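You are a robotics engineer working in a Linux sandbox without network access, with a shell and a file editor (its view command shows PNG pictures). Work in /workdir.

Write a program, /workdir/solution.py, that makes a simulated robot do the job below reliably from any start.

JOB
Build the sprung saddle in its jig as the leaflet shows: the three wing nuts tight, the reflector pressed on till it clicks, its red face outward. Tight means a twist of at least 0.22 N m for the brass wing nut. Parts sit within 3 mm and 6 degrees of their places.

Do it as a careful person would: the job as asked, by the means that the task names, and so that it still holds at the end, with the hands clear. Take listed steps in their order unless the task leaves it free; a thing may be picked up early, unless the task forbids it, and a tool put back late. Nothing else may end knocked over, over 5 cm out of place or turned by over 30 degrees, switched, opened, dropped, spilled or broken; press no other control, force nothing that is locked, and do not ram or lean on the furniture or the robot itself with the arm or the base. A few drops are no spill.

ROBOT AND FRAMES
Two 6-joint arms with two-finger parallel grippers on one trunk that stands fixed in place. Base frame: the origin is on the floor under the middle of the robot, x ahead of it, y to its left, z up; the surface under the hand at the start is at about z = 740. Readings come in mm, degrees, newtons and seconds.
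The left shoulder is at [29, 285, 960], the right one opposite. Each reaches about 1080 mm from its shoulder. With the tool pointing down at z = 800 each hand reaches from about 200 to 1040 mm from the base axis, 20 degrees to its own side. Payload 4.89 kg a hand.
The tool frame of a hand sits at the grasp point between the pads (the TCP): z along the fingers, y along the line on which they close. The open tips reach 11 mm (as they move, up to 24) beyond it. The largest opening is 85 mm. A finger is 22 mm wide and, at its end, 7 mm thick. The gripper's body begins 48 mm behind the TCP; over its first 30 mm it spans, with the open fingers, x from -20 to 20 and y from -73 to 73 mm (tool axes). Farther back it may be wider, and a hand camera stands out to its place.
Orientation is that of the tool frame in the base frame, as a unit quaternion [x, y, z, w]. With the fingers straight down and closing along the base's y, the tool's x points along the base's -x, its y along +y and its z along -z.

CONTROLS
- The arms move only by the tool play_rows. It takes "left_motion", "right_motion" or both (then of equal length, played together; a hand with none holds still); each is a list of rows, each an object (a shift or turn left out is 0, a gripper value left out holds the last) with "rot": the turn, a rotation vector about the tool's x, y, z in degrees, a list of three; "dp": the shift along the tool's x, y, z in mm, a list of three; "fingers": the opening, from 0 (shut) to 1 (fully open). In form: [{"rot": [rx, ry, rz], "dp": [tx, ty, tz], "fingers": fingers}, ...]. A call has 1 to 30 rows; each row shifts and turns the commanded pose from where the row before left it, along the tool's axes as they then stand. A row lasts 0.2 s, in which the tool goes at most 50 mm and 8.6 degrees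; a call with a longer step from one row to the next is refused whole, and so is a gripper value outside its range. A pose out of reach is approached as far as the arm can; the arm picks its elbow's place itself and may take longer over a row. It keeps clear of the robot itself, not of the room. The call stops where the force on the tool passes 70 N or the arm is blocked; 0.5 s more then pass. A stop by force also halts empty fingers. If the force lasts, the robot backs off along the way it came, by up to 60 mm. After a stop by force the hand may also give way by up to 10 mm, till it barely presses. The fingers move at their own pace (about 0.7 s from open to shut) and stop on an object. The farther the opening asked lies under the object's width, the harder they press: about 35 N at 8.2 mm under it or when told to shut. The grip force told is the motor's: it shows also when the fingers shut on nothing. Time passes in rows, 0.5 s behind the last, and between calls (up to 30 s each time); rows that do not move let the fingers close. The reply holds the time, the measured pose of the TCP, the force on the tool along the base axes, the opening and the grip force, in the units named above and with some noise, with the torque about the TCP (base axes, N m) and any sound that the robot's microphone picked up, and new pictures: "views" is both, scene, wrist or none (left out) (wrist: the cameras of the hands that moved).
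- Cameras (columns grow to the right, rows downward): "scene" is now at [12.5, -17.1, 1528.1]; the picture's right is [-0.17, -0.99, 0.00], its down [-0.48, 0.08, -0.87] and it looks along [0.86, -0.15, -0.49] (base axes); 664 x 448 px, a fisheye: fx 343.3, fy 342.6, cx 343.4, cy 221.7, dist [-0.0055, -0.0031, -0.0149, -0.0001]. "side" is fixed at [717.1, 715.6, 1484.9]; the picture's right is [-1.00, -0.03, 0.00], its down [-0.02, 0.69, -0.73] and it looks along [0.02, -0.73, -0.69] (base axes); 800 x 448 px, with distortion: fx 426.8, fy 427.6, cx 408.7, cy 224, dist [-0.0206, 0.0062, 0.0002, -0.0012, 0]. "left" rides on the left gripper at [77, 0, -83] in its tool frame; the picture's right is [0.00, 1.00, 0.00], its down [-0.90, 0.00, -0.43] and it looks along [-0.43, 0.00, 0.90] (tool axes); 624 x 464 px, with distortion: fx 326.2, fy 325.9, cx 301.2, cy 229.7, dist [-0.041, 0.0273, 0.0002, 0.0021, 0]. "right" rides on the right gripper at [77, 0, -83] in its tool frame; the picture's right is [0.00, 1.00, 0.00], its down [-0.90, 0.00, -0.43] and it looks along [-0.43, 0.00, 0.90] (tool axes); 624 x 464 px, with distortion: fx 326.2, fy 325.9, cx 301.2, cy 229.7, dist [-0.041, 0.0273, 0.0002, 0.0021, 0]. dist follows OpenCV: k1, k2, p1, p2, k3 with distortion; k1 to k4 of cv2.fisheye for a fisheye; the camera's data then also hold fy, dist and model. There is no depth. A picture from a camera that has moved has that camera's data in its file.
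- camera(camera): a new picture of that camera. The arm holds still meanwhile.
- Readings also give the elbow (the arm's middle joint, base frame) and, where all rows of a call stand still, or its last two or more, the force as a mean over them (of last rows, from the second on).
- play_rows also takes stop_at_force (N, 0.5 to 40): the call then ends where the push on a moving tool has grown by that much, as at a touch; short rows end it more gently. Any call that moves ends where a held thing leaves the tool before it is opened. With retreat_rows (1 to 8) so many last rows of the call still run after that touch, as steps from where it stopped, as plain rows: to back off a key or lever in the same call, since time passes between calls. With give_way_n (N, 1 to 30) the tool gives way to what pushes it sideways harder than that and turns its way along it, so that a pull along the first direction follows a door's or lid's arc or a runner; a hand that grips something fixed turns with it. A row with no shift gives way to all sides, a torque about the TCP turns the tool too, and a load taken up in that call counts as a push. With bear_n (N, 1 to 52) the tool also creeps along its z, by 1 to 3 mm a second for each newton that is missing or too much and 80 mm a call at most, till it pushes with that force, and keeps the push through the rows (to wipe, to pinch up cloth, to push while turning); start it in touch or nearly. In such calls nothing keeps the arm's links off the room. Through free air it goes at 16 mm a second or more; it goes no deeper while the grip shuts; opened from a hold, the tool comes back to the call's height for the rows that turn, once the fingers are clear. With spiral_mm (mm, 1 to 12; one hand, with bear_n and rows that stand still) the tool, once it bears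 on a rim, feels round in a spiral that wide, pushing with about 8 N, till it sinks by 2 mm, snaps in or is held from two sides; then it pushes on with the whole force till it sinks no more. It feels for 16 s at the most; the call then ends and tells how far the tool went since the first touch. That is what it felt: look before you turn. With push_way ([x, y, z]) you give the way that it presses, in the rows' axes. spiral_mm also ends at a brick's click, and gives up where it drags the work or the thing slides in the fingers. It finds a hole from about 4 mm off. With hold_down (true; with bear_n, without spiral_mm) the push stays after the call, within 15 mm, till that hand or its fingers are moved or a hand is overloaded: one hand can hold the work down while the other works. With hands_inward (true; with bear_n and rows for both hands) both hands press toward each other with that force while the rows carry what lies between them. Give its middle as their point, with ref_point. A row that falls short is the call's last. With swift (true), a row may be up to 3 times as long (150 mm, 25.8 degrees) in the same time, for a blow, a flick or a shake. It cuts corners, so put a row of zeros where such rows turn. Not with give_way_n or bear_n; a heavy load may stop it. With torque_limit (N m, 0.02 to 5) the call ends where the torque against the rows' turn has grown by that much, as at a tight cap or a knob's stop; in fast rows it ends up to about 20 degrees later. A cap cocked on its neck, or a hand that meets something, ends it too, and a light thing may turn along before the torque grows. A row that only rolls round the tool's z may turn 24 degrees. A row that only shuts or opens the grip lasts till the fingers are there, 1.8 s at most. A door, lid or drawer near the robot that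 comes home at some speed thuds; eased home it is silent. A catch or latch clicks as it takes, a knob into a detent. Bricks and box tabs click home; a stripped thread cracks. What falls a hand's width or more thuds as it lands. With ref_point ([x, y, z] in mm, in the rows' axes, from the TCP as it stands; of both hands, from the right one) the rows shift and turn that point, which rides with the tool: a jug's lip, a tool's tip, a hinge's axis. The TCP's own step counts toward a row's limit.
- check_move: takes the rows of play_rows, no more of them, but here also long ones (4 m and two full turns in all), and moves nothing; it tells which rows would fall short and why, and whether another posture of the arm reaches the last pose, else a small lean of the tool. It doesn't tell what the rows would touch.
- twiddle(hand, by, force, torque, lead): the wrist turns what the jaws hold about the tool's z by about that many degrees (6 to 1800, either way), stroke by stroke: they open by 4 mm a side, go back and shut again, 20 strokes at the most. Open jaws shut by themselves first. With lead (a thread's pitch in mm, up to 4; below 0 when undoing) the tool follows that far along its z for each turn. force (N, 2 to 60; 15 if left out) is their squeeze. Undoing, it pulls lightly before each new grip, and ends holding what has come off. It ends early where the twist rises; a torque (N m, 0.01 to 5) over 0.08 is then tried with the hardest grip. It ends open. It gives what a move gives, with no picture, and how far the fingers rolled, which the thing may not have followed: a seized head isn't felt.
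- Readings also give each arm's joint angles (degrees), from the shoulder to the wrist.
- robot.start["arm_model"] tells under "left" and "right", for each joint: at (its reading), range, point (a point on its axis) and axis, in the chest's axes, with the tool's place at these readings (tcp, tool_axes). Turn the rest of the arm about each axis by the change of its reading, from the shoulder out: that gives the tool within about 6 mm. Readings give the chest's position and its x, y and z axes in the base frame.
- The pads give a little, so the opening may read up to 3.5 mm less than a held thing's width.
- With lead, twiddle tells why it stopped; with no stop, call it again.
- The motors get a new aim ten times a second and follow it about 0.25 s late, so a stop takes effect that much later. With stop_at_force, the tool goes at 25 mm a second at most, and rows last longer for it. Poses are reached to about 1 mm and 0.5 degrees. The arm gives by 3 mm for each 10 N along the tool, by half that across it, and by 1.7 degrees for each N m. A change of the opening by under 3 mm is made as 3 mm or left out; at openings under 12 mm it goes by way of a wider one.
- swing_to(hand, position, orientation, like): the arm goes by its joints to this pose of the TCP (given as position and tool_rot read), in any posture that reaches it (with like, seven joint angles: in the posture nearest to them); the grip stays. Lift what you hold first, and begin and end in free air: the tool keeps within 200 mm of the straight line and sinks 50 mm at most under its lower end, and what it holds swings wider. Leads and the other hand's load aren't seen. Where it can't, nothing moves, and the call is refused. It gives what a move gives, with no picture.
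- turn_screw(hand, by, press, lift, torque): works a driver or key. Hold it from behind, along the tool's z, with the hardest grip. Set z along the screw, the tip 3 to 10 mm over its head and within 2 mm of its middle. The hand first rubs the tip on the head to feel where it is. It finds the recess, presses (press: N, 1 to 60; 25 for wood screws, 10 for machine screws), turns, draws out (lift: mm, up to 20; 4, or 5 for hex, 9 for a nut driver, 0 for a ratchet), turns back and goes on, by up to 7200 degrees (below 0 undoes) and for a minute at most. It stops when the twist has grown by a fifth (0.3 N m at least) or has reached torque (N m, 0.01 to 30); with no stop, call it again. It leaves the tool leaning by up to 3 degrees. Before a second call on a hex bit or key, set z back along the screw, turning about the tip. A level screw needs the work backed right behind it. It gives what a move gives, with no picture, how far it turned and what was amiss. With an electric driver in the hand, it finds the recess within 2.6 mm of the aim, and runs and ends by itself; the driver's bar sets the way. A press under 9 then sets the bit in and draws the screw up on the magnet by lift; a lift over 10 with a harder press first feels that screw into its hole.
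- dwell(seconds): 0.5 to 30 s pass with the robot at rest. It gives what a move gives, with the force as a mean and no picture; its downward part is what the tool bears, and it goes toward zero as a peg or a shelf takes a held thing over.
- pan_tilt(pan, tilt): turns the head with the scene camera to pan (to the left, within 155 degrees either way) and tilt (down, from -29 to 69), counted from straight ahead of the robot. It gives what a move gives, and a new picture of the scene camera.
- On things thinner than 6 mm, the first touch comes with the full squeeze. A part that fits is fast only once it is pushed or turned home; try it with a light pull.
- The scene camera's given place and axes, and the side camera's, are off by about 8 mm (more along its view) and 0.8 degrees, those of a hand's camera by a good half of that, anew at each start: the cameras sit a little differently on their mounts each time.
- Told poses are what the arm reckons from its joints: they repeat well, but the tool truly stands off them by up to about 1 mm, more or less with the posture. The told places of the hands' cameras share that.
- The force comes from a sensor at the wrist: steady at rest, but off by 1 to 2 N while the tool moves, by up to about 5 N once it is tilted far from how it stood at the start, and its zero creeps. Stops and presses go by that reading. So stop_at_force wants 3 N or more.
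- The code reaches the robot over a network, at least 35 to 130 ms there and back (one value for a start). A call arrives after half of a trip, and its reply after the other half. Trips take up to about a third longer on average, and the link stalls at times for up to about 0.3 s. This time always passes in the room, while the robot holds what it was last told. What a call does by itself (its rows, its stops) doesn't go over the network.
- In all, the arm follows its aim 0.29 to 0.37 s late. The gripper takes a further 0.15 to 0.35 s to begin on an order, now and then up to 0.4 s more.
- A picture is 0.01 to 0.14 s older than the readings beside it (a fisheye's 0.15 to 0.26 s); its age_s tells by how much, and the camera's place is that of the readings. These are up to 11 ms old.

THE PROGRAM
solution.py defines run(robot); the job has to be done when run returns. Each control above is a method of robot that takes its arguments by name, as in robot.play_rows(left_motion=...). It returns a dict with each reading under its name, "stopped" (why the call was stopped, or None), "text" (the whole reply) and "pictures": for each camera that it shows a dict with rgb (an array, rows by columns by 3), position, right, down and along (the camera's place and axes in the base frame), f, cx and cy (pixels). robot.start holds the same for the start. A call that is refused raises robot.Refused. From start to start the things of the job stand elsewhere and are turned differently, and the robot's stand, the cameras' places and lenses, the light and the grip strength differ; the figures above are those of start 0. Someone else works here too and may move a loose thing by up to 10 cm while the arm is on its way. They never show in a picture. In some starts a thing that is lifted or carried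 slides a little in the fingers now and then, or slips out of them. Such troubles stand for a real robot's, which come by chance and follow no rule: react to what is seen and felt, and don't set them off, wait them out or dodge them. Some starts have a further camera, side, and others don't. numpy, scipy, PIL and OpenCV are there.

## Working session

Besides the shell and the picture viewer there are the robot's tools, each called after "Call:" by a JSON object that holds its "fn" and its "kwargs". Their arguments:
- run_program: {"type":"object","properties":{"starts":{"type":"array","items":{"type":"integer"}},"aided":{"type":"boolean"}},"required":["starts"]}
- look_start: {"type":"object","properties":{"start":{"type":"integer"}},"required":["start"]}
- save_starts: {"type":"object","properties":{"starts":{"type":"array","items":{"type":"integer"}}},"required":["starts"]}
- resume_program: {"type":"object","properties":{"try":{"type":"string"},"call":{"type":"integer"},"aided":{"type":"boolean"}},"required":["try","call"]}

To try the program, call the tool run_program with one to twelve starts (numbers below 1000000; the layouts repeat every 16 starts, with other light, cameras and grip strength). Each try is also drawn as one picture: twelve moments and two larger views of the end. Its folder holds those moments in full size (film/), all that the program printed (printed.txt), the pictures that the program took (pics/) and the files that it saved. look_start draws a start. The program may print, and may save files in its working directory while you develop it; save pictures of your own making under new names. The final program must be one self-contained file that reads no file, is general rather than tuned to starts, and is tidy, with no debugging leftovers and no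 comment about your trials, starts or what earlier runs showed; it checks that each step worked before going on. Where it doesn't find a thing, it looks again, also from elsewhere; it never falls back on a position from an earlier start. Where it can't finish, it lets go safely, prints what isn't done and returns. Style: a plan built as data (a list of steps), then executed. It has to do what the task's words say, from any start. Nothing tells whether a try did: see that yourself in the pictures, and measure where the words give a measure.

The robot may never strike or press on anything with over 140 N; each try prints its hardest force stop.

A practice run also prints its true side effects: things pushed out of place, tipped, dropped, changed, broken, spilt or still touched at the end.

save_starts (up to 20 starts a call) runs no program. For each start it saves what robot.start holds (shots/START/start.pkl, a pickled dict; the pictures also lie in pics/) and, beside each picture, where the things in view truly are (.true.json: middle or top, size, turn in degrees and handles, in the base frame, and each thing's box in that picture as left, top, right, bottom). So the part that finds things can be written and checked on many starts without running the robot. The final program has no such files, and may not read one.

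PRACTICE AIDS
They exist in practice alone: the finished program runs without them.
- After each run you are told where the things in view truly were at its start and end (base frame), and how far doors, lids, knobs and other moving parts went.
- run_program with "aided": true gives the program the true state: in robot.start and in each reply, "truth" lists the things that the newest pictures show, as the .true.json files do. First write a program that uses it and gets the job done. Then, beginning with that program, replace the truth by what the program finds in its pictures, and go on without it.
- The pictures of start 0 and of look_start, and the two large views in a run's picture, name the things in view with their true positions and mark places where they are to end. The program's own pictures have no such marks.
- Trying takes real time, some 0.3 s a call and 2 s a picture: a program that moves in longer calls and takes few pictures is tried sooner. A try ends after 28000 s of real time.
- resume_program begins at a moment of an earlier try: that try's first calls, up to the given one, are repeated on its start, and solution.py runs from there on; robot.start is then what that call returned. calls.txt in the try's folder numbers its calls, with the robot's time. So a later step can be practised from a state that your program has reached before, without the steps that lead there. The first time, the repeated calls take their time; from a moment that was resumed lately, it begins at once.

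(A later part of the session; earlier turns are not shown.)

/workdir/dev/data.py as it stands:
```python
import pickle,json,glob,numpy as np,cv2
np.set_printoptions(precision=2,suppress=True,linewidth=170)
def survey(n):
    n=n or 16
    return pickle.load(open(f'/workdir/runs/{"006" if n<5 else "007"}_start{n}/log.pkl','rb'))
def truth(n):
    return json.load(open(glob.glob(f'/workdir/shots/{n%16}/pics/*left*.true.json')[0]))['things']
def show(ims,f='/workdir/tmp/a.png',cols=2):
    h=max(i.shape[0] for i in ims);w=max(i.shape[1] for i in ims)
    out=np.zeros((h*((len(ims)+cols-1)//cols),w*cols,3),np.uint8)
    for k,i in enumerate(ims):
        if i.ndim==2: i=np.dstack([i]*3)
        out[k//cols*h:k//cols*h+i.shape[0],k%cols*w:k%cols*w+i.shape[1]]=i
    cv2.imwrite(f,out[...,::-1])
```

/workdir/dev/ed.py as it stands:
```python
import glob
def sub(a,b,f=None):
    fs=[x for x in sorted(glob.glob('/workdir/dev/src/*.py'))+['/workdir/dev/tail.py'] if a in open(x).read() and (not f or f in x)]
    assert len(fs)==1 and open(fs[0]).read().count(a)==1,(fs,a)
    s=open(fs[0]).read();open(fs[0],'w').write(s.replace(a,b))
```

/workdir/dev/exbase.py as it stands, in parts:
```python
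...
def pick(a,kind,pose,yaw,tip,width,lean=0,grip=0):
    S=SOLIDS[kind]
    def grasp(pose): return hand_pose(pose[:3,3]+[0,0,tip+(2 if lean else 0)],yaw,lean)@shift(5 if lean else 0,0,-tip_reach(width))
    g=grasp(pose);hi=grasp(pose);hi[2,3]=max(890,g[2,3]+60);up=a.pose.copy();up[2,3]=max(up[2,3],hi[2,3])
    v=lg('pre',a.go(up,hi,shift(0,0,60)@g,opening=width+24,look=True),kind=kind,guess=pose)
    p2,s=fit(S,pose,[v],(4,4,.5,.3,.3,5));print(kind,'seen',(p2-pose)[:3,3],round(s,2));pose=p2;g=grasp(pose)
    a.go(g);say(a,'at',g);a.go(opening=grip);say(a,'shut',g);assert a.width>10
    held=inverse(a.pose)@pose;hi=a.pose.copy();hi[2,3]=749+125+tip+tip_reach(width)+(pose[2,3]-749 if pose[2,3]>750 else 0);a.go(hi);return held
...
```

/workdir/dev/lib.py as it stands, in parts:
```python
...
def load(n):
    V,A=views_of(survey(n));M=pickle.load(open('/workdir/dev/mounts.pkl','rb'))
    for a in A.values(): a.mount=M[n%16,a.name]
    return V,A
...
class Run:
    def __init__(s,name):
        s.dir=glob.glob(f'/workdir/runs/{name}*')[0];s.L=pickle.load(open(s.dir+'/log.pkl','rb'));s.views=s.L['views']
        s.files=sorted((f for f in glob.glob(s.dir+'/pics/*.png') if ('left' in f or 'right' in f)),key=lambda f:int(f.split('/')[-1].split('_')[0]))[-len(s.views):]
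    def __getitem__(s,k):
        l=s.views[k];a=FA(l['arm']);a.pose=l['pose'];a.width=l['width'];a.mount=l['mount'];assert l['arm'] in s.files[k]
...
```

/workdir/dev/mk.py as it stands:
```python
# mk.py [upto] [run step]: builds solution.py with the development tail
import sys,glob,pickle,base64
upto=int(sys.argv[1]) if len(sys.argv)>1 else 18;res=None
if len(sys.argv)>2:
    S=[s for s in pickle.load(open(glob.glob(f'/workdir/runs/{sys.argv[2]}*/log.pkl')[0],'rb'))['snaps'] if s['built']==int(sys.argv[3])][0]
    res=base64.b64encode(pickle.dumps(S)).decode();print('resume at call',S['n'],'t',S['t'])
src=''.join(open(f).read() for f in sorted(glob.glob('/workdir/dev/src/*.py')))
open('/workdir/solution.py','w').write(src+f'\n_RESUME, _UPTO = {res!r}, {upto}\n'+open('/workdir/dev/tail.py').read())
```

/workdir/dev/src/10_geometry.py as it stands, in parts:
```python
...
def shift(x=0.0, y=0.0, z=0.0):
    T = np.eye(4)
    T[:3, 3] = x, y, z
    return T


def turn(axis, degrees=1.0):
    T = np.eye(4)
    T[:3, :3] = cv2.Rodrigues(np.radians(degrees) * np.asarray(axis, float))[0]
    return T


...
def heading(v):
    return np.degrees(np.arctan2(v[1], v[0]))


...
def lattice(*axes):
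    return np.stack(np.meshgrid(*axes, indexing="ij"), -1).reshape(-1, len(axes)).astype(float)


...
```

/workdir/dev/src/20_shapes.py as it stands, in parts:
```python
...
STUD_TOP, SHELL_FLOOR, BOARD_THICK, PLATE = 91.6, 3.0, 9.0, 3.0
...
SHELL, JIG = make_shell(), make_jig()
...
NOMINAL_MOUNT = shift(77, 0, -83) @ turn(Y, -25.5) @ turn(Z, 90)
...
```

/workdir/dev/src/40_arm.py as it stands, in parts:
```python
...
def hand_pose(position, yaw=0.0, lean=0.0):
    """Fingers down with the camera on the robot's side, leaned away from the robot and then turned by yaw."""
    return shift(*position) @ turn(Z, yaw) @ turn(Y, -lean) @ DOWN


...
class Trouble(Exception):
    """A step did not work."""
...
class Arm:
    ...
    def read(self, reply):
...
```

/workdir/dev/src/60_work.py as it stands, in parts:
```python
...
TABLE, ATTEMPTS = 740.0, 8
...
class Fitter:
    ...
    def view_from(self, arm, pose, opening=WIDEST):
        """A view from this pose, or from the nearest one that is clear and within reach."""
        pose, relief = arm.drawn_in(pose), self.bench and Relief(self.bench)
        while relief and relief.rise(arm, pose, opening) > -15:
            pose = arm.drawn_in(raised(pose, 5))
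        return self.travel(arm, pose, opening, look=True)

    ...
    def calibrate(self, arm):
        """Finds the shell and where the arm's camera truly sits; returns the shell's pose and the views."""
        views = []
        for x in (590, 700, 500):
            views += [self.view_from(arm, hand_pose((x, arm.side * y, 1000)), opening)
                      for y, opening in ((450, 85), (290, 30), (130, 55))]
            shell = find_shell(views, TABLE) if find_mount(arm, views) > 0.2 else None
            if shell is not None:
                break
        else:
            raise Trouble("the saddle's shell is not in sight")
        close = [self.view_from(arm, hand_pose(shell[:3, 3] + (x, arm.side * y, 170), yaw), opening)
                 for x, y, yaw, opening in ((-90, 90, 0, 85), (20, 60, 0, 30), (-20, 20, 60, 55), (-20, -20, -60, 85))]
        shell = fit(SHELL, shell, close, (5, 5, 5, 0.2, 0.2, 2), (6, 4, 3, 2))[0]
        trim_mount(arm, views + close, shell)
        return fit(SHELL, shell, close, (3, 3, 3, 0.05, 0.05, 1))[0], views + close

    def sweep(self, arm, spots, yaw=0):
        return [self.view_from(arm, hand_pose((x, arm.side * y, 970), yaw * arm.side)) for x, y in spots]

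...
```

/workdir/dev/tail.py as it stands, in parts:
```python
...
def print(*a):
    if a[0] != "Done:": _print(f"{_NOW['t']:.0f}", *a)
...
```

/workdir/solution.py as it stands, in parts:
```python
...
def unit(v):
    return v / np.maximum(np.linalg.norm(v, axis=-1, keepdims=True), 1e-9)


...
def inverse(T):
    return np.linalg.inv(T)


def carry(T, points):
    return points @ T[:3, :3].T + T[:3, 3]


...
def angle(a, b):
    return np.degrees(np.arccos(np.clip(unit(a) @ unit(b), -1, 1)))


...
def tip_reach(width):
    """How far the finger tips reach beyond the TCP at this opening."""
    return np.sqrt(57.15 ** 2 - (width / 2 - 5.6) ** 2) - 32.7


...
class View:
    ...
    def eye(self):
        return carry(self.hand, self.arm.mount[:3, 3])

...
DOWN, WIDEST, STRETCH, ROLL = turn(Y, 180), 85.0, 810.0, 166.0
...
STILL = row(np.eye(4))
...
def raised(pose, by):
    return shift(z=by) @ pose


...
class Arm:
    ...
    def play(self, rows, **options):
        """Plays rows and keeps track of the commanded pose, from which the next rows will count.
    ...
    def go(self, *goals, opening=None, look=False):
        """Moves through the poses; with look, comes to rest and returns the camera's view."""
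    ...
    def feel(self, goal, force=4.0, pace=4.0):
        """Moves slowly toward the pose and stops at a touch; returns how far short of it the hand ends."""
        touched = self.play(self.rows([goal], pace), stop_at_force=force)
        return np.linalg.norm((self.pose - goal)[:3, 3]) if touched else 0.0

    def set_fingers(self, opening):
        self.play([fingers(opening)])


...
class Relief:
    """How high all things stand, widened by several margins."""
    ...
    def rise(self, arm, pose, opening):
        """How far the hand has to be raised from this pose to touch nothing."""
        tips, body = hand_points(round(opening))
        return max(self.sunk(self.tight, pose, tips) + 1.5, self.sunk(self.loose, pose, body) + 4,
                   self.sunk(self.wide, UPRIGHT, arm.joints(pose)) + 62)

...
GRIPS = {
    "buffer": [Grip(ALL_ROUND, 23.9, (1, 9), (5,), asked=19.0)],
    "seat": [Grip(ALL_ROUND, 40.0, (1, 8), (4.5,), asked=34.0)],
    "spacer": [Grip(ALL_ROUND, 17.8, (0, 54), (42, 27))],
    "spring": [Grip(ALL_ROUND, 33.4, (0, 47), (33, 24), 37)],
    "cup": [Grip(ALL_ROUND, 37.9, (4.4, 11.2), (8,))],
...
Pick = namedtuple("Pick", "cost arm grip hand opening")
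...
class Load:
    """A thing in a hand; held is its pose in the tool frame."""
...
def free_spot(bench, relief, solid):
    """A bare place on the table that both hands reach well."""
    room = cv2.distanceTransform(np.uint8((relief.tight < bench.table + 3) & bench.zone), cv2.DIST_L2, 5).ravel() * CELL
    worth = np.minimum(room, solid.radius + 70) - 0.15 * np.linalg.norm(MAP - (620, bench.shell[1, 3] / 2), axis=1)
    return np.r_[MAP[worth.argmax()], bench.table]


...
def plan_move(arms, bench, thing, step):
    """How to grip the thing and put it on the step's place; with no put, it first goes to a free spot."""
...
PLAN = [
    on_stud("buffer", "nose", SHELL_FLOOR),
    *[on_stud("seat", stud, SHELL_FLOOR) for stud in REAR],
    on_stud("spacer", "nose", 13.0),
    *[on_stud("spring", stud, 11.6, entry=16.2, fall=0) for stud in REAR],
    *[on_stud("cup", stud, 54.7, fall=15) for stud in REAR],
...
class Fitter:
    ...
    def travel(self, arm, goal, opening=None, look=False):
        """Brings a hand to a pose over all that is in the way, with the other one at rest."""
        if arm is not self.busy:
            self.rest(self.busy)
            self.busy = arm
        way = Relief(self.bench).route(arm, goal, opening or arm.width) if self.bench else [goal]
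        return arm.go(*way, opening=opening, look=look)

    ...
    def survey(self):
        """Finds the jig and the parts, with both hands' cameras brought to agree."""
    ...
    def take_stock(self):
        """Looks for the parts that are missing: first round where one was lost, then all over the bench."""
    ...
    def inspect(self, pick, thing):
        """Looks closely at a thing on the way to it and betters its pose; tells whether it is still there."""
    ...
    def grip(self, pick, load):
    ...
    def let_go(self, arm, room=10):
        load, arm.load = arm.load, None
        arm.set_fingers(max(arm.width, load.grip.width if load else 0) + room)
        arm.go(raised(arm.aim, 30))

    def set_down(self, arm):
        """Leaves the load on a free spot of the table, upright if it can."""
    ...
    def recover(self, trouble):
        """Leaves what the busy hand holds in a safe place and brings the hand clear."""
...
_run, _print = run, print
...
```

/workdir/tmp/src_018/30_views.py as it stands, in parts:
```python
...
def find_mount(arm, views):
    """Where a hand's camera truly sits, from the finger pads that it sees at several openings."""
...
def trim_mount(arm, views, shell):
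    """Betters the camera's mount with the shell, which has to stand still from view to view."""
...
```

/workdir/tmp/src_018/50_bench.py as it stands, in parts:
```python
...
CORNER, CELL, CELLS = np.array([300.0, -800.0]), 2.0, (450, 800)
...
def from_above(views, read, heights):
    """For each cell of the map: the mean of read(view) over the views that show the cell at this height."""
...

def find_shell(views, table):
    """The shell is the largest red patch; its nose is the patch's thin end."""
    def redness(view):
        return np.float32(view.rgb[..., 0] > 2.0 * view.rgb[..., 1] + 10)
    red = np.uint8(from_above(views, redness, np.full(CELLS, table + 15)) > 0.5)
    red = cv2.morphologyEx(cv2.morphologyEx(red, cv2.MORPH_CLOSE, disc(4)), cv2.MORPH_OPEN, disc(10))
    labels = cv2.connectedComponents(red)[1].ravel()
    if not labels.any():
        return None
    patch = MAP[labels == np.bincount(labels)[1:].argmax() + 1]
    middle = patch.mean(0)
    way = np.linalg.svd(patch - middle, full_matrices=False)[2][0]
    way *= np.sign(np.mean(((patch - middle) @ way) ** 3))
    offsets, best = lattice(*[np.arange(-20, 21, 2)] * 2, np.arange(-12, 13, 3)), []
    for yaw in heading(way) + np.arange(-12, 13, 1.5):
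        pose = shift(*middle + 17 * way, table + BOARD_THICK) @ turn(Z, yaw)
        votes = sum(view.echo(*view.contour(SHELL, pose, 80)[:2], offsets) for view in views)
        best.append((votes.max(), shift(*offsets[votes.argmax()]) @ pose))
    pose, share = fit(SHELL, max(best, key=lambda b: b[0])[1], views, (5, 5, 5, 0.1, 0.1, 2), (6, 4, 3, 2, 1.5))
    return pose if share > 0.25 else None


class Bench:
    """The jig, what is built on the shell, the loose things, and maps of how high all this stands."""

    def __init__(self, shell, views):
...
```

```bash
cd /workdir; cat > tmp/e.py <<'E'
exec(open('/workdir/dev/ed.py').read())
s=open('/workdir/dev/src/60_work.py').read()
i=s.index('        views = []\n        for x in (590');j=s.index('    def sweep(')
s=s[:i]+'''        views = []
        for x in (590, 700, 500):
            views += [self.view_from(arm, hand_pose((x, arm.side * y, 1000)), opening)
                      for y, opening in ((450, 85), (290, 30), (130, 55))]
            middle = find_red(views, TABLE)[0] if find_mount(arm, views) > 0.2 else None
            if middle is None:
                continue
            close = [self.view_from(arm, hand_pose((*middle + (x, arm.side * y), TABLE + 180), yaw), opening)
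                     for x, y, yaw, opening in ((-90, 90, 0, 85), (20, 60, 0, 30), (-20, 20, 60, 55), (-20, -20, -60, 85))]
            views += close
            shell = find_shell(close, TABLE)
            if shell is not None:
                trim_mount(arm, views, shell)
                return fit(SHELL, shell, close, (3, 3, 3, 0.05, 0.05, 1))[0], views
        raise Trouble("the saddle's shell is not in sight")

'''+s[j:]
open('/workdir/dev/src/60_work.py','w').write(s)
sub('''def find_shell(views, table):
    """The shell is the largest red patch; its nose is the patch's thin end."""
''','''def find_red(views, table):
    """The shell is the largest red patch: returns roughly its origin, and the way to its thin end, the nose."""
''')
sub('''    if not labels.any():
        return None
''','''    if not labels.any():
        return None, None
''')
sub('''    way *= np.sign(np.mean(((patch - middle) @ way) ** 3))
    offsets, best = lattice(*[np.arange(-20, 21, 2)] * 2, np.arange(-12, 13, 3)), []
    for yaw in heading(way) + np.arange(-12, 13, 1.5):
        pose = shift(*middle + 17 * way, table + BOARD_THICK) @ turn(Z, yaw)
''','''    way *= np.sign(np.mean(((patch - middle) @ way) ** 3))
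    return middle + 17 * way, way


def find_shell(views, table):
    """The shell's pose, if the views bear it out well."""
    origin, way = find_red(views, table)
    if origin is None:
        return None
    offsets, best = lattice(*[np.arange(-20, 21, 2)] * 2, np.arange(-12, 13, 3)), []
    for yaw in heading(way) + np.arange(-12, 13, 1.5):
        pose = shift(*origin, table + BOARD_THICK) @ turn(Z, yaw)
''')
sub("return pose if share > 0.25 else None","return pose if share > 0.42 else None")
E
python tmp/e.py; cat > tmp/v.py <<'E'
exec(open('/workdir/dev/lib.py').read())
_f=fit
def fit(*a,**k):
    r=_f(*a,**k);print('   %.2f'%r[1],end='');return r
for d in sorted(glob.glob('/workdir/runs/01[89]_*')):
    R=Run(d.split('/')[-1]+'/');print(d[-11:],end=' ')
    for k0 in (0,10):
        V=[R[k] for k in range(k0,k0+7)]
        A=V[0].arm;A.mount=NOMINAL_MOUNT
        for v in V: v.arm=A
        find_mount(A,V[:3]);o,w=find_red(V[:3],740.);sh=find_shell(V[3:],740.)
        print(' ',(o-sh[:2,3]).round(),sh[:3,3].round(1),end='')
    print()
E
sed -i 's#glob.glob(f./workdir/runs/{name}\*.)\[0\]#sorted(glob.glob(f"/workdir/runs/{name}*"),key=len)[0]#' dev/lib.py; sed -i "s#+'/')#)#" tmp/v.py; python tmp/v.py
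```

```text
/018_start0    0.78  [ 5. -2.] [830.    4.2 749.3]   0.64  [6. 4.] [829.7   4.3 748.7]
018_start12    0.12Traceback (most recent call last):
  File "/workdir/tmp/v.py", line 12, in <module>
    print(' ',(o-sh[:2,3]).round(),sh[:3,3].round(1),end='')
                 ~~^^^^^^
TypeError: 'NoneType' object is not subscriptable
```

```bash
cd /workdir; cat > tmp/v2.py <<'E'
exec(open('/workdir/dev/lib.py').read())
R=Run('018_start12');V=[R[k] for k in range(7)]
print(find_red(V[:3],740.),find_red(V[3:],740.),find_red(V,740.),R.views[30]['shell'][:3,3])
def redness(view): return np.float32(view.rgb[..., 0] > 2.0 * view.rgb[..., 1] + 10)
ims=[np.uint8(255*from_above(W, redness, np.full(CELLS, 755.)))[150:450,250:600] for W in (V[:3],V[3:],V)]
show(ims+[cv2.resize(v.rgb,(350,260)) for v in V[3:6]],cols=3)
E
python tmp/v2.py
```

```text
(array([714.11, -32.89]), array([-0.18,  0.98])) (array([775.79, 126.3 ]), array([0.85, 0.53])) (array([784.09, 110.31]), array([0.85, 0.53])) [830.23 103.8  748.94]
```

View /workdir/tmp/a.png

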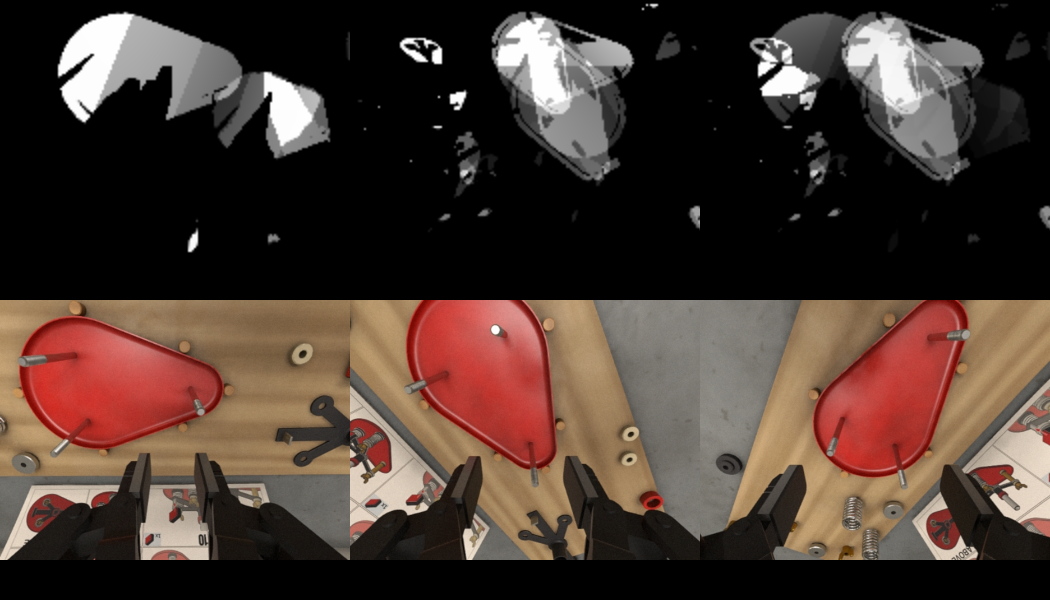

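```bash
cd /workdir; python - <<'E'
s=open('dev/lib.py').read()
s=s.replace("[-len(s.views):]\n","""
        pos=[json.load(open(f[:-4]+'.json'))['position'] for f in s.files];out=[];i=len(pos)-1
        for l in s.views[::-1]:
            while np.abs(np.array(pos[i])-l['pic']['position']).max()>0.06: i-=1
            out.append(s.files[i]);i-=1
        s.files=out[::-1]
""")
open('dev/lib.py','w').write(s)
E
ls runs/018_start12/pics | head -6; python tmp/v.py
```

```text
000_left.json
000_left.png
000_right.json
000_right.png
000_scene.json
000_scene.png
/018_start0    0.78  [ 5. -2.] [830.    4.2 749.3]   0.64  [6. 4.] [829.7   4.3 748.7]
018_start12    0.69  [5. 0.] [829.5 104.1 748.3]   0.64  [8. 6.] [830.  103.9 749. ]
/018_start2    0.69  [1. 5.] [829.7 -45.7 748.2]   0.55  [10.  5.] [830.5 -45.8 750.4]
/018_start7    0.57  [ 2. -1.] [828.8   3.6 747.9]   0.63  [8. 5.] [829.6   3.7 749. ]
/019_start1    0.54  [ 2. -0.] [828.8 -46.1 748.7]   0.65  [5. 4.] [829.4 -46.1 748.7]
019_start10    0.69  [ 5. -2.] [829.7 104.3 749.3]   0.57  [5. 4.] [829.8 104.6 748.3]
019_start11    0.71  [-6. 17.] [879.8 -95.6 747.8]   0.74  [10. -1.] [874.5 -88.7 752. ]
019_start14    0.71  [ 7. -1.] [830.3 103.9 749.4]   0.46  [1. 2.] [829.6 104.1 746.2]
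/019_start5    0.76  [-3.  0.] [879.7   3.8 748.7]   0.73  [ 1. -0.] [880.    3.9 749. ]
/019_start9    0.50  [0. 1.] [828.9   3.7 747. ]   0.70  [7. 4.] [829.7   4.3 748.6]
```

```bash
cd /workdir; for d in runs/01[89]*; do grep "fit calibrate" $d/trace.txt | awk '{printf "%s ", $NF}'; echo; done; cat > tmp/e.py <<'E'
exec(open('/workdir/dev/ed.py').read())
sub('''            shell = find_shell(close, TABLE)
            if shell is not None:
                trim_mount(arm, views, shell)
                return fit(SHELL, shell, close, (3, 3, 3, 0.05, 0.05, 1))[0], views
''','''            shell = find_shell(close, TABLE)
            if shell is not None:
                trim_mount(arm, views, shell)
                shell, share = fit(SHELL, shell, close, (3, 3, 3, 0.05, 0.05, 1))
                if share > 0.45:
                    return shell, views
''')
sub("return pose if share > 0.42 else None","return pose if share > 0.25 else None")
sub('''"""The shell's pose, if the views bear it out well."""''','''"""The shell's pose, if the views show it."""''')
E
python tmp/e.py
cat > dev/ex7.py <<'E'

# ---- experiment: lying nuts
def _main(robot):
    F = Fitter(robot); F.survey(); B = F.bench
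    seed = int(robot.start["pictures"]["left"]["rgb"].sum()) % 3
    for trial in range(7):
        F.take_stock()
        nuts = [t for t in B.things if t.kind == "nut" and abs(t.pose[2, 2]) < 0.3 and t.middle[0] < 900] or [min((t for t in B.things if t.kind == "nut"), key=lambda t: t.middle[0])]
        t = nuts[0]; var = (trial + seed) % 3
        try:
            m = plan_move(F.arms, B, t, PLAN[12]); arm = m.pick.arm
            if not F.inspect(m.pick, t): continue
            rel = Relief(B, t); spot = free_spot(B, rel, t.solid)
            if abs(t.pose[2, 2]) > 0.3:
                _print("  relay from tilt", round(angle(t.pose[:3, 2], Z)))
                if t.pose[2, 2] < 0:
                    m = plan_move([arm], B, t, PLAN[12]); F.grip(m.pick, m.load); F.set_down(arm); continue
                hs = [t.pose @ turn(Z, s) @ shift(z=10) @ turn(Y, -30) @ DOWN @ shift(z=8 - tip_reach(19)) for s in (0, 180)]
                h = min(hs, key=arm.strain); h = raised(h, max(0, rel.rise(arm, h, 19)))
                F.grip(Pick(0, arm, GRIPS["nut"][0], h, 37), Load(t, GRIPS["nut"][0], inverse(h) @ t.pose))
                g = hand_pose((0, 0, 0), 20 * -arm.side, -35); g = shift(*spot + (40, 0, 26) - carry(g @ arm.load.held, t.solid.middle)) @ g
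                F.travel(arm, raised(g, 20)); arm.feel(g, 3, 3); t.pose = arm.pose @ arm.load.held; F.let_go(arm, 30); F.lost = t.middle
                continue
            P = t.pose; a = unit(P[:3, 2] * (1, 1, 0)); w = P[:3, 0]; y = np.cross(Z, a); w = w * np.sign(w @ y)
            roll = np.degrees(np.arcsin(w[2])); beta = roll * (0.5 if var == 1 else 0)
            y = np.cos(np.radians(beta)) * y + np.sin(np.radians(beta)) * Z
            H = np.eye(4); H[:3, 1] = y; H[:3, 0] = -a; H[:3, 2] = np.cross(-a, y)
            if H[2, 2] > 0: H[:3, 0] *= -1; H[:3, 2] *= -1
            H[:3, 3] = carry(P, np.array([0, 0, 14.0 if var != 2 else 11.0])) + H[:3, 2] * (12 - tip_reach(46))
            h = min((H, H @ turn(Z, 180)), key=arm.strain)
            F.travel(arm, raised(h, 30), 46); arm.go(raised(h, 10))
            short = arm.feel(raised(h, -3), 3, 2)
            arm.go(raised(arm.pose, 1.5)); ws = []
            for ask in ((0,) if var != 2 else (38, 35, 32, 29, 26, 23, 0)):
                try: arm.set_fingers(ask)
                except Trouble: ws.append("stop")
                ws.append(arm.width)
            v = arm.go(look=True); ws.append(arm.width); k = v.k
            try: arm.go(raised(arm.aim, 40), look=True)
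            except Trouble: ws.append("stop")
            ws.append(arm.width)
            try: arm.play([STILL] * 25)
            except Trouble: ws.append("stop")
            ws.append(arm.width)
            _print("var", var, "roll %.0f short %.1f" % (roll, short), "v", k, ws)
            arm.go(raised(arm.aim, -36)); arm.set_fingers(50); arm.go(raised(arm.aim, 40))
            B.things.remove(t); F.lost = t.middle
        except Trouble as e:
            F.recover(e)
_run = _main
E
python dev/mk.py; cat dev/ex7.py >> solution.py
```

```text
0.77 0.79 0.77 0.8 0.79 0.65 0.75 0.76 
0.71 0.69 0.7 0.74 0.71 0.65 0.67 0.67 
0.76 0.69 0.75 0.76 0.79 0.55 0.7 0.72 
0.76 0.58 0.72 0.73 0.73 0.63 0.67 0.67 
0.75 0.55 0.74 0.76 0.81 0.67 0.77 0.79 
0.77 0.69 0.74 0.77 0.76 0.58 0.71 0.71 
0.81 0.29 0.48 0.31 0.77 0.74 0.73 0.74 
0.76 0.71 0.75 0.78 0.74 0.47 0.67 0.65 
0.73 0.76 0.75 0.76 0.76 0.73 0.74 0.75 
0.73 0.51 0.71 0.73 0.7 0.7 0.7 0.72 
```

Call:
{"fn": "run_program", "kwargs": {"starts": [30,46,62,21,37,53], "aided": true}}

```text
start 30: the program ran to its end; ended at 83 s after 31 calls; force stops 0; side effects: saddle nut is still touched; picture: runs/020_start30/film.png
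truly, at the start (base frame, mm): rubber spring seat middle [642.0, -352.0, 746.0], turned -17.0 degrees; coil spring middle [932.0, -71.0, 773.0], turned 171.0 degrees; spring cup middle [871.0, -75.0, 755.0], turned -94.0 degrees; rubber spring seat middle [748.0, -205.0, 755.0], turned 6.0 degrees; coil spring middle [876.0, -183.0, 773.0], turned -40.0 degrees; spring cup middle [982.0, -348.0, 746.0], turned 113.0 degrees; cream rubber buffer middle [703.0, 263.0, 754.0], turned -65.0 degrees; cream rubber buffer middle [747.0, 499.0, 754.0], turned 125.0 degrees; cream rubber buffer middle [788.0, 285.0, 754.0], turned -90.0 degrees; cream rubber buffer middle [776.0, 361.0, 754.0], turned 28.0 degrees; brass nose spacer middle [800.0, 455.0, 776.0], turned -90.0 degrees; black saddle frame middle [902.0, 379.0, 766.0], turned -90.0 degrees; seat post middle [735.0, 455.0, 801.0], turned -90.0 degrees; red post collar middle [589.0, 344.0, 747.0], turned -15.0 degrees; brass wing nut middle [664.0, -138.0, 749.0], turned 87.0 degrees; brass wing nut middle [816.0, -291.0, 760.0], turned -23.0 degrees
truly, at the end (base frame, mm): rubber spring seat middle [642.0, -352.0, 746.0], turned -17.0 degrees; coil spring middle [932.0, -71.0, 773.0], turned 171.0 degrees; spring cup middle [871.0, -75.0, 755.0], turned -94.0 degrees; rubber spring seat middle [748.0, -205.0, 755.0], turned 6.0 degrees; coil spring middle [876.0, -183.0, 773.0], turned -40.0 degrees; spring cup middle [982.0, -348.0, 746.0], turned 113.0 degrees; cream rubber buffer middle [703.0, 263.0, 754.0], turned -65.0 degrees; cream rubber buffer middle [747.0, 499.0, 754.0], turned 125.0 degrees; cream rubber buffer middle [788.0, 285.0, 754.0], turned -90.0 degrees; cream rubber buffer middle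 [776.0, 361.0, 754.0], turned 28.0 degrees; brass nose spacer middle [800.0, 455.0, 776.0], turned -90.0 degrees; black saddle frame middle [902.0, 379.0, 766.0], turned -90.0 degrees; seat post middle [735.0, 455.0, 801.0], turned -90.0 degrees; red post collar middle [589.0, 344.0, 747.0], turned -15.0 degrees; brass wing nut middle [665.0, -141.0, 751.0], turned 87.0 degrees; brass wing nut middle [816.0, -291.0, 760.0], turned -23.0 degrees
Traceback (most recent call last):
  File "solution.py", line 1712, in run
    try: _run(robot)
         ~~~~^^^^^^^
  File "solution.py", line 1754, in _main
    v = arm.go(look=True); ws.append(arm.width); k = v.k
  File "solution.py", line 691, in go
    return View(self, self.reply["pictures"][self.name]) if look else None
           ~~~~^^^^^^^^^^^^^^^^^^^^^^^^^^^^^^^^^^^^^^^^^
  File "solution.py", line 1639, in g
    if after: after(r, *a, **k)
              ~~~~~^^^^^^^^^^^^
  File "solution.py", line 1654, in _view
    _LOG.append(dict(tag=st[-1], arm=arm.name, pic={k: x for k, x in pic.items() if k != "rgb"}, a=arm, offset=arm.offset, pose=v.hand, width=v.width, t=_NOW["t"], truth=_NOW["truth"],
                         ~~^^^^
IndexError: list index out of range

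end 82.6 built 0 pictures 22 cpu 21 real 121 mem 444

start 46: the program ran to its end; ended at 102 s after 36 calls; force stops 0; side effects: saddle nut is still touched; picture: runs/020_start46/film.png
truly, at the start (base frame, mm): rubber spring seat middle [642.0, -352.0, 746.0], turned -17.0 degrees; coil spring middle [932.0, -71.0, 773.0], turned 171.0 degrees; spring cup middle [871.0, -75.0, 755.0], turned -94.0 degrees; rubber spring seat middle [748.0, -205.0, 755.0], turned 6.0 degrees; coil spring middle [876.0, -183.0, 773.0], turned -40.0 degrees; spring cup middle [982.0, -348.0, 746.0], turned 113.0 degrees; cream rubber buffer middle [703.0, 263.0, 754.0], turned -65.0 degrees; cream rubber buffer middle [747.0, 499.0, 754.0], turned 125.0 degrees; cream rubber buffer middle [788.0, 285.0, 754.0], turned -90.0 degrees; cream rubber buffer middle [776.0, 361.0, 754.0], turned 28.0 degrees; brass nose spacer middle [800.0, 455.0, 776.0], turned -90.0 degrees; black saddle frame middle [902.0, 379.0, 766.0], turned -90.0 degrees; seat post middle [735.0, 455.0, 801.0], turned -90.0 degrees; red post collar middle [589.0, 344.0, 747.0], turned -15.0 degrees; brass wing nut middle [664.0, -138.0, 749.0], turned 87.0 degrees; brass wing nut middle [816.0, -291.0, 760.0], turned -23.0 degrees
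truly, at the end (base frame, mm): rubber spring seat middle [642.0, -352.0, 746.0], turned -17.0 degrees; coil spring middle [932.0, -71.0, 773.0], turned 171.0 degrees; spring cup middle [871.0, -75.0, 755.0], turned -94.0 degrees; rubber spring seat middle [748.0, -205.0, 755.0], turned 6.0 degrees; coil spring middle [876.0, -183.0, 773.0], turned -40.0 degrees; spring cup middle [982.0, -348.0, 746.0], turned 113.0 degrees; cream rubber buffer middle [703.0, 263.0, 754.0], turned -65.0 degrees; cream rubber buffer middle [747.0, 499.0, 754.0], turned 125.0 degrees; cream rubber buffer middle [788.0, 285.0, 754.0], turned -90.0 degrees; cream rubber buffer middle [776.0, 361.0, 754.0], turned 28.0 degrees; brass nose spacer middle [800.0, 455.0, 776.0], turned -90.0 degrees; black saddle frame middle [902.0, 379.0, 766.0], turned -90.0 degrees; seat post middle [735.0, 455.0, 801.0], turned -90.0 degrees; red post collar middle [589.0, 344.0, 747.0], turned -15.0 degrees; brass wing nut middle [665.0, -141.0, 751.0], turned 88.0 degrees; brass wing nut middle [816.0, -291.0, 760.0], turned -23.0 degrees
Traceback (most recent call last):
  File "solution.py", line 1712, in run
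    try: _run(robot)
         ~~~~^^^^^^^
  File "solution.py", line 1754, in _main
    v = arm.go(look=True); ws.append(arm.width); k = v.k
  File "solution.py", line 691, in go
    return View(self, self.reply["pictures"][self.name]) if look else None
           ~~~~^^^^^^^^^^^^^^^^^^^^^^^^^^^^^^^^^^^^^^^^^
  File "solution.py", line 1639, in g
    if after: after(r, *a, **k)
              ~~~~~^^^^^^^^^^^^
  File "solution.py", line 1654, in _view
    _LOG.append(dict(tag=st[-1], arm=arm.name, pic={k: x for k, x in pic.items() if k != "rgb"}, a=arm, offset=arm.offset, pose=v.hand, width=v.width, t=_NOW["t"], truth=_NOW["truth"],
                         ~~^^^^
IndexError: list index out of range

end 101.7 built 0 pictures 27 cpu 25 real 161 mem 448

start 62: the program ran to its end; ended at 89 s after 31 calls; force stops 0; side effects: saddle nut is still touched; picture: runs/020_start62/film.png
truly, at the start (base frame, mm): rubber spring seat middle [642.0, -352.0, 746.0], turned -16.0 degrees; coil spring middle [932.0, -71.0, 773.0], turned 171.0 degrees; spring cup middle [871.0, -75.0, 755.0], turned -94.0 degrees; rubber spring seat middle [748.0, -205.0, 755.0], turned 6.0 degrees; coil spring middle [876.0, -183.0, 773.0], turned -40.0 degrees; spring cup middle [982.0, -347.0, 746.0], turned 113.0 degrees; cream rubber buffer middle [703.0, 263.0, 754.0], turned -65.0 degrees; cream rubber buffer middle [747.0, 499.0, 754.0], turned 125.0 degrees; cream rubber buffer middle [788.0, 285.0, 754.0], turned -90.0 degrees; cream rubber buffer middle [776.0, 361.0, 754.0], turned 28.0 degrees; brass nose spacer middle [800.0, 455.0, 776.0], turned -90.0 degrees; black saddle frame middle [902.0, 379.0, 766.0], turned -90.0 degrees; seat post middle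 [735.0, 455.0, 801.0], turned -90.0 degrees; red post collar middle [589.0, 344.0, 747.0], turned -15.0 degrees; brass wing nut middle [664.0, -138.0, 749.0], turned 87.0 degrees; brass wing nut middle [816.0, -291.0, 760.0], turned -23.0 degrees
truly, at the end (base frame, mm): rubber spring seat middle [642.0, -352.0, 746.0], turned -16.0 degrees; coil spring middle [932.0, -71.0, 773.0], turned 171.0 degrees; spring cup middle [871.0, -75.0, 755.0], turned -94.0 degrees; rubber spring seat middle [748.0, -205.0, 755.0], turned 6.0 degrees; coil spring middle [876.0, -183.0, 773.0], turned -40.0 degrees; spring cup middle [982.0, -347.0, 746.0], turned 113.0 degrees; cream rubber buffer middle [703.0, 263.0, 754.0], turned -65.0 degrees; cream rubber buffer middle [747.0, 499.0, 754.0], turned 125.0 degrees; cream rubber buffer middle [788.0, 285.0, 754.0], turned -90.0 degrees; cream rubber buffer middle [776.0, 361.0, 754.0], turned 28.0 degrees; brass nose spacer middle [800.0, 455.0, 776.0], turned -90.0 degrees; black saddle frame middle [902.0, 379.0, 766.0], turned -90.0 degrees; seat post middle [735.0, 455.0, 801.0], turned -90.0 degrees; red post collar middle [589.0, 344.0, 747.0], turned -15.0 degrees; brass wing nut middle [670.0, -138.0, 755.0], turned 27.0 degrees; brass wing nut middle [816.0, -291.0, 760.0], turned -23.0 degrees
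Traceback (most recent call last):
  File "solution.py", line 1712, in run
    try: _run(robot)
         ~~~~^^^^^^^
  File "solution.py", line 1754, in _main
    v = arm.go(look=True); ws.append(arm.width); k = v.k
  File "solution.py", line 691, in go
    return View(self, self.reply["pictures"][self.name]) if look else None
           ~~~~^^^^^^^^^^^^^^^^^^^^^^^^^^^^^^^^^^^^^^^^^
  File "solution.py", line 1639, in g
    if after: after(r, *a, **k)
              ~~~~~^^^^^^^^^^^^
  File "solution.py", line 1654, in _view
    _LOG.append(dict(tag=st[-1], arm=arm.name, pic={k: x for k, x in pic.items() if k != "rgb"}, a=arm, offset=arm.offset, pose=v.hand, width=v.width, t=_NOW["t"], truth=_NOW["truth"],
                         ~~^^^^
IndexError: list index out of range

end 88.8 built 0 pictures 22 cpu 23 real 130 mem 446

start 21: the program ran to its end; ended at 83 s after 30 calls; force stops 0; side effects: saddle nut is still touched; picture: runs/020_start21/film.png
truly, at the start (base frame, mm): rubber spring seat middle [714.0, -348.0, 751.0], turned -123.0 degrees; coil spring middle [955.0, -190.0, 773.0], turned -90.0 degrees; spring cup middle [1003.0, -120.0, 755.0], turned -175.0 degrees; rubber spring seat middle [801.0, -312.0, 755.0], turned -55.0 degrees; coil spring middle [922.0, -263.0, 773.0], turned -168.0 degrees; spring cup middle [870.0, -265.0, 755.0], turned -90.0 degrees; cream rubber buffer middle [780.0, 185.0, 754.0], turned -90.0 degrees; cream rubber buffer middle [759.0, 239.0, 754.0], turned -15.0 degrees; cream rubber buffer middle [852.0, 198.0, 754.0], turned -40.0 degrees; cream rubber buffer middle [838.0, 243.0, 754.0], turned -90.0 degrees; brass nose spacer middle [837.0, 334.0, 776.0], turned 163.0 degrees;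 black saddle frame middle [952.0, 279.0, 766.0], turned -90.0 degrees; seat post middle [785.0, 355.0, 801.0], turned -90.0 degrees; red post collar middle [581.0, 258.0, 747.0], turned 131.0 degrees; brass wing nut middle [778.0, -421.0, 749.0], turned 166.0 degrees; brass wing nut middle [968.0, -339.0, 760.0], turned 75.0 degrees
truly, at the end (base frame, mm): rubber spring seat middle [714.0, -348.0, 751.0], turned -123.0 degrees; coil spring middle [955.0, -190.0, 773.0], turned -90.0 degrees; spring cup middle [1003.0, -120.0, 755.0], turned -175.0 degrees; rubber spring seat middle [801.0, -312.0, 755.0], turned -55.0 degrees; coil spring middle [922.0, -263.0, 773.0], turned -168.0 degrees; spring cup middle [870.0, -265.0, 755.0], turned -90.0 degrees; cream rubber buffer middle [780.0, 185.0, 754.0], turned -90.0 degrees; cream rubber buffer middle [759.0, 239.0, 754.0], turned -15.0 degrees; cream rubber buffer middle [852.0, 198.0, 754.0], turned -40.0 degrees; cream rubber buffer middle [838.0, 243.0, 754.0], turned -90.0 degrees; brass nose spacer middle [837.0, 334.0, 776.0], turned 163.0 degrees; black saddle frame middle [952.0, 279.0, 766.0], turned -90.0 degrees; seat post middle [785.0, 355.0, 801.0], turned -90.0 degrees; red post collar middle [581.0, 258.0, 747.0], turned 131.0 degrees; brass wing nut middle [779.0, -419.0, 757.0], turned -167.0 degrees; brass wing nut middle [968.0, -339.0, 760.0], turned 75.0 degrees
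Traceback (most recent call last):
  File "solution.py", line 1712, in run
    try: _run(robot)
         ~~~~^^^^^^^
  File "solution.py", line 1754, in _main
    v = arm.go(look=True); ws.append(arm.width); k = v.k
  File "solution.py", line 691, in go
    return View(self, self.reply["pictures"][self.name]) if look else None
           ~~~~^^^^^^^^^^^^^^^^^^^^^^^^^^^^^^^^^^^^^^^^^
  File "solution.py", line 1639, in g
    if after: after(r, *a, **k)
              ~~~~~^^^^^^^^^^^^
  File "solution.py", line 1654, in _view
    _LOG.append(dict(tag=st[-1], arm=arm.name, pic={k: x for k, x in pic.items() if k != "rgb"}, a=arm, offset=arm.offset, pose=v.hand, width=v.width, t=_NOW["t"], truth=_NOW["truth"],
                         ~~^^^^
IndexError: list index out of range

end 82.8 built 0 pictures 22 cpu 22 real 128 mem 444

start 37: the program ran to its end; ended at 83 s after 30 calls; force stops 0; side effects: saddle nut is still touched; picture: runs/020_start37/film.png
truly, at the start (base frame, mm): rubber spring seat middle [714.0, -348.0, 751.0], turned -123.0 degrees; coil spring middle [955.0, -190.0, 773.0], turned -90.0 degrees; spring cup middle [1003.0, -120.0, 755.0], turned -175.0 degrees; rubber spring seat middle [801.0, -312.0, 755.0], turned -55.0 degrees; coil spring middle [922.0, -263.0, 773.0], turned -168.0 degrees; spring cup middle [870.0, -265.0, 755.0], turned -90.0 degrees; cream rubber buffer middle [780.0, 185.0, 754.0], turned -90.0 degrees; cream rubber buffer middle [759.0, 239.0, 754.0], turned -15.0 degrees; cream rubber buffer middle [852.0, 198.0, 754.0], turned -40.0 degrees; cream rubber buffer middle [838.0, 243.0, 754.0], turned -90.0 degrees; brass nose spacer middle [837.0, 334.0, 776.0], turned 163.0 degrees;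 black saddle frame middle [952.0, 279.0, 766.0], turned -90.0 degrees; seat post middle [785.0, 355.0, 801.0], turned -90.0 degrees; red post collar middle [581.0, 258.0, 747.0], turned 131.0 degrees; brass wing nut middle [778.0, -421.0, 749.0], turned 166.0 degrees; brass wing nut middle [968.0, -339.0, 760.0], turned 75.0 degrees
truly, at the end (base frame, mm): rubber spring seat middle [714.0, -348.0, 751.0], turned -123.0 degrees; coil spring middle [955.0, -190.0, 773.0], turned -90.0 degrees; spring cup middle [1003.0, -120.0, 755.0], turned -175.0 degrees; rubber spring seat middle [801.0, -312.0, 755.0], turned -55.0 degrees; coil spring middle [922.0, -263.0, 773.0], turned -168.0 degrees; spring cup middle [870.0, -265.0, 755.0], turned -90.0 degrees; cream rubber buffer middle [780.0, 185.0, 754.0], turned -90.0 degrees; cream rubber buffer middle [759.0, 239.0, 754.0], turned -15.0 degrees; cream rubber buffer middle [852.0, 198.0, 754.0], turned -40.0 degrees; cream rubber buffer middle [838.0, 243.0, 754.0], turned -90.0 degrees; brass nose spacer middle [837.0, 334.0, 776.0], turned 163.0 degrees; black saddle frame middle [952.0, 279.0, 766.0], turned -90.0 degrees; seat post middle [785.0, 355.0, 801.0], turned -90.0 degrees; red post collar middle [581.0, 258.0, 747.0], turned 131.0 degrees; brass wing nut middle [777.0, -421.0, 750.0], turned 164.0 degrees; brass wing nut middle [968.0, -339.0, 760.0], turned 75.0 degrees
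Traceback (most recent call last):
  File "solution.py", line 1712, in run
    try: _run(robot)
         ~~~~^^^^^^^
  File "solution.py", line 1754, in _main
    v = arm.go(look=True); ws.append(arm.width); k = v.k
  File "solution.py", line 691, in go
    return View(self, self.reply["pictures"][self.name]) if look else None
           ~~~~^^^^^^^^^^^^^^^^^^^^^^^^^^^^^^^^^^^^^^^^^
  File "solution.py", line 1639, in g
    if after: after(r, *a, **k)
              ~~~~~^^^^^^^^^^^^
  File "solution.py", line 1654, in _view
    _LOG.append(dict(tag=st[-1], arm=arm.name, pic={k: x for k, x in pic.items() if k != "rgb"}, a=arm, offset=arm.offset, pose=v.hand, width=v.width, t=_NOW["t"], truth=_NOW["truth"],
                         ~~^^^^
IndexError: list index out of range

end 82.8 built 0 pictures 22 cpu 22 real 139 mem 446

start 53: the program ran to its end; ended at 99 s after 36 calls; force stops 0; side effects: saddle nut is still touched; picture: runs/020_start53/film.png
truly, at the start (base frame, mm): rubber spring seat middle [714.0, -348.0, 751.0], turned -123.0 degrees; coil spring middle [955.0, -190.0, 773.0], turned -90.0 degrees; spring cup middle [1003.0, -120.0, 755.0], turned -175.0 degrees; rubber spring seat middle [801.0, -312.0, 755.0], turned -55.0 degrees; coil spring middle [922.0, -263.0, 773.0], turned -168.0 degrees; spring cup middle [870.0, -265.0, 755.0], turned -90.0 degrees; cream rubber buffer middle [780.0, 185.0, 754.0], turned -90.0 degrees; cream rubber buffer middle [759.0, 239.0, 754.0], turned -15.0 degrees; cream rubber buffer middle [852.0, 198.0, 754.0], turned -40.0 degrees; cream rubber buffer middle [838.0, 243.0, 754.0], turned -90.0 degrees; brass nose spacer middle [837.0, 334.0, 776.0], turned 163.0 degrees;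 black saddle frame middle [952.0, 279.0, 766.0], turned -90.0 degrees; seat post middle [785.0, 355.0, 801.0], turned -90.0 degrees; red post collar middle [581.0, 258.0, 747.0], turned 131.0 degrees; brass wing nut middle [778.0, -421.0, 749.0], turned 166.0 degrees; brass wing nut middle [968.0, -339.0, 760.0], turned 75.0 degrees
truly, at the end (base frame, mm): rubber spring seat middle [714.0, -348.0, 751.0], turned -123.0 degrees; coil spring middle [955.0, -190.0, 773.0], turned -90.0 degrees; spring cup middle [1003.0, -120.0, 755.0], turned -175.0 degrees; rubber spring seat middle [801.0, -312.0, 755.0], turned -55.0 degrees; coil spring middle [922.0, -263.0, 773.0], turned -168.0 degrees; spring cup middle [870.0, -265.0, 755.0], turned -90.0 degrees; cream rubber buffer middle [780.0, 185.0, 754.0], turned -90.0 degrees; cream rubber buffer middle [759.0, 239.0, 754.0], turned -15.0 degrees; cream rubber buffer middle [852.0, 198.0, 754.0], turned -40.0 degrees; cream rubber buffer middle [838.0, 243.0, 754.0], turned -90.0 degrees; brass nose spacer middle [837.0, 334.0, 776.0], turned 163.0 degrees; black saddle frame middle [952.0, 279.0, 766.0], turned -90.0 degrees; seat post middle [785.0, 355.0, 801.0], turned -90.0 degrees; red post collar middle [581.0, 258.0, 747.0], turned 131.0 degrees; brass wing nut middle [780.0, -411.0, 754.0], turned -130.0 degrees; brass wing nut middle [968.0, -339.0, 760.0], turned 75.0 degrees
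Traceback (most recent call last):
  File "solution.py", line 1712, in run
    try: _run(robot)
         ~~~~^^^^^^^
  File "solution.py", line 1754, in _main
    v = arm.go(look=True); ws.append(arm.width); k = v.k
  File "solution.py", line 691, in go
    return View(self, self.reply["pictures"][self.name]) if look else None
           ~~~~^^^^^^^^^^^^^^^^^^^^^^^^^^^^^^^^^^^^^^^^^
  File "solution.py", line 1639, in g
    if after: after(r, *a, **k)
              ~~~~~^^^^^^^^^^^^
  File "solution.py", line 1654, in _view
    _LOG.append(dict(tag=st[-1], arm=arm.name, pic={k: x for k, x in pic.items() if k != "rgb"}, a=arm, offset=arm.offset, pose=v.hand, width=v.width, t=_NOW["t"], truth=_NOW["truth"],
                         ~~^^^^
IndexError: list index out of range

end 98.6 built 0 pictures 22 cpu 22 real 152 mem 443
```

```bash
cd /workdir; sed -i 's/tag=st\[-1\]/tag=(st or ["-"])[-1]/' dev/tail.py; cat > tmp/v.py <<'E'
exec(open('/workdir/dev/lib.py').read())
ims=[]
for d in sorted(glob.glob('/workdir/runs/020_*')):
    f=sorted(glob.glob(d+'/pics/*.png'))[-1];im=cv2.imread(f)[...,::-1];im=(255*(im/255)**.7).astype(np.uint8)
    n=len(open(d+'/calls.txt').read().strip().split('\n'));print(d[-7:],n,[l[:100] for l in open(d+'/trace.txt') if 'feel' in l or 'STOP' in l][-2:])
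    ims.append(cv2.resize(im[170:370,200:400],None,fx=2,fy=2,interpolation=cv2.INTER_CUBIC))
show(ims,cols=3)
E
python tmp/v.py
```

```text
start21 30 ['  79.3 c27      feel short 6.77 F [-0.2  0.7  0.7] w 46.4 lean 0 at [ 777.6 -424.   761.6]\n']
start30 31 ['  79.4 c28      feel short 11.38 F [0.7 0.3 1. ] w 46.3 lean 11 at [ 662.5 -139.6  767.3]\n']
start37 30 ['  79.1 c27      feel short 10.83 F [-0.1  0.7  1.1] w 46.4 lean 11 at [ 776.2 -423.7  765.3]\n']
start46 36 ['  97.5 c33      feel short 11.55 F [0.2 0.5 0.8] w 46.5 lean 10 at [ 662.1 -139.7  766.4]\n']
start53 36 ['  83.3 c27      feel short 6.15 F [-0.7 -0.6  1.5] w 46.4 lean 0 at [ 778.2 -421.1  761.1]\n', '  87.0 c30     STOP stopped in row 1 (right hand): the held thing left the tool; the commanded pose ']
start62 31 ['  84.7 c28      feel short 6.14 F [ 0.  -0.5  1.9] w 46.4 lean 0 at [ 662.4 -137.6  761.7]\n']
```

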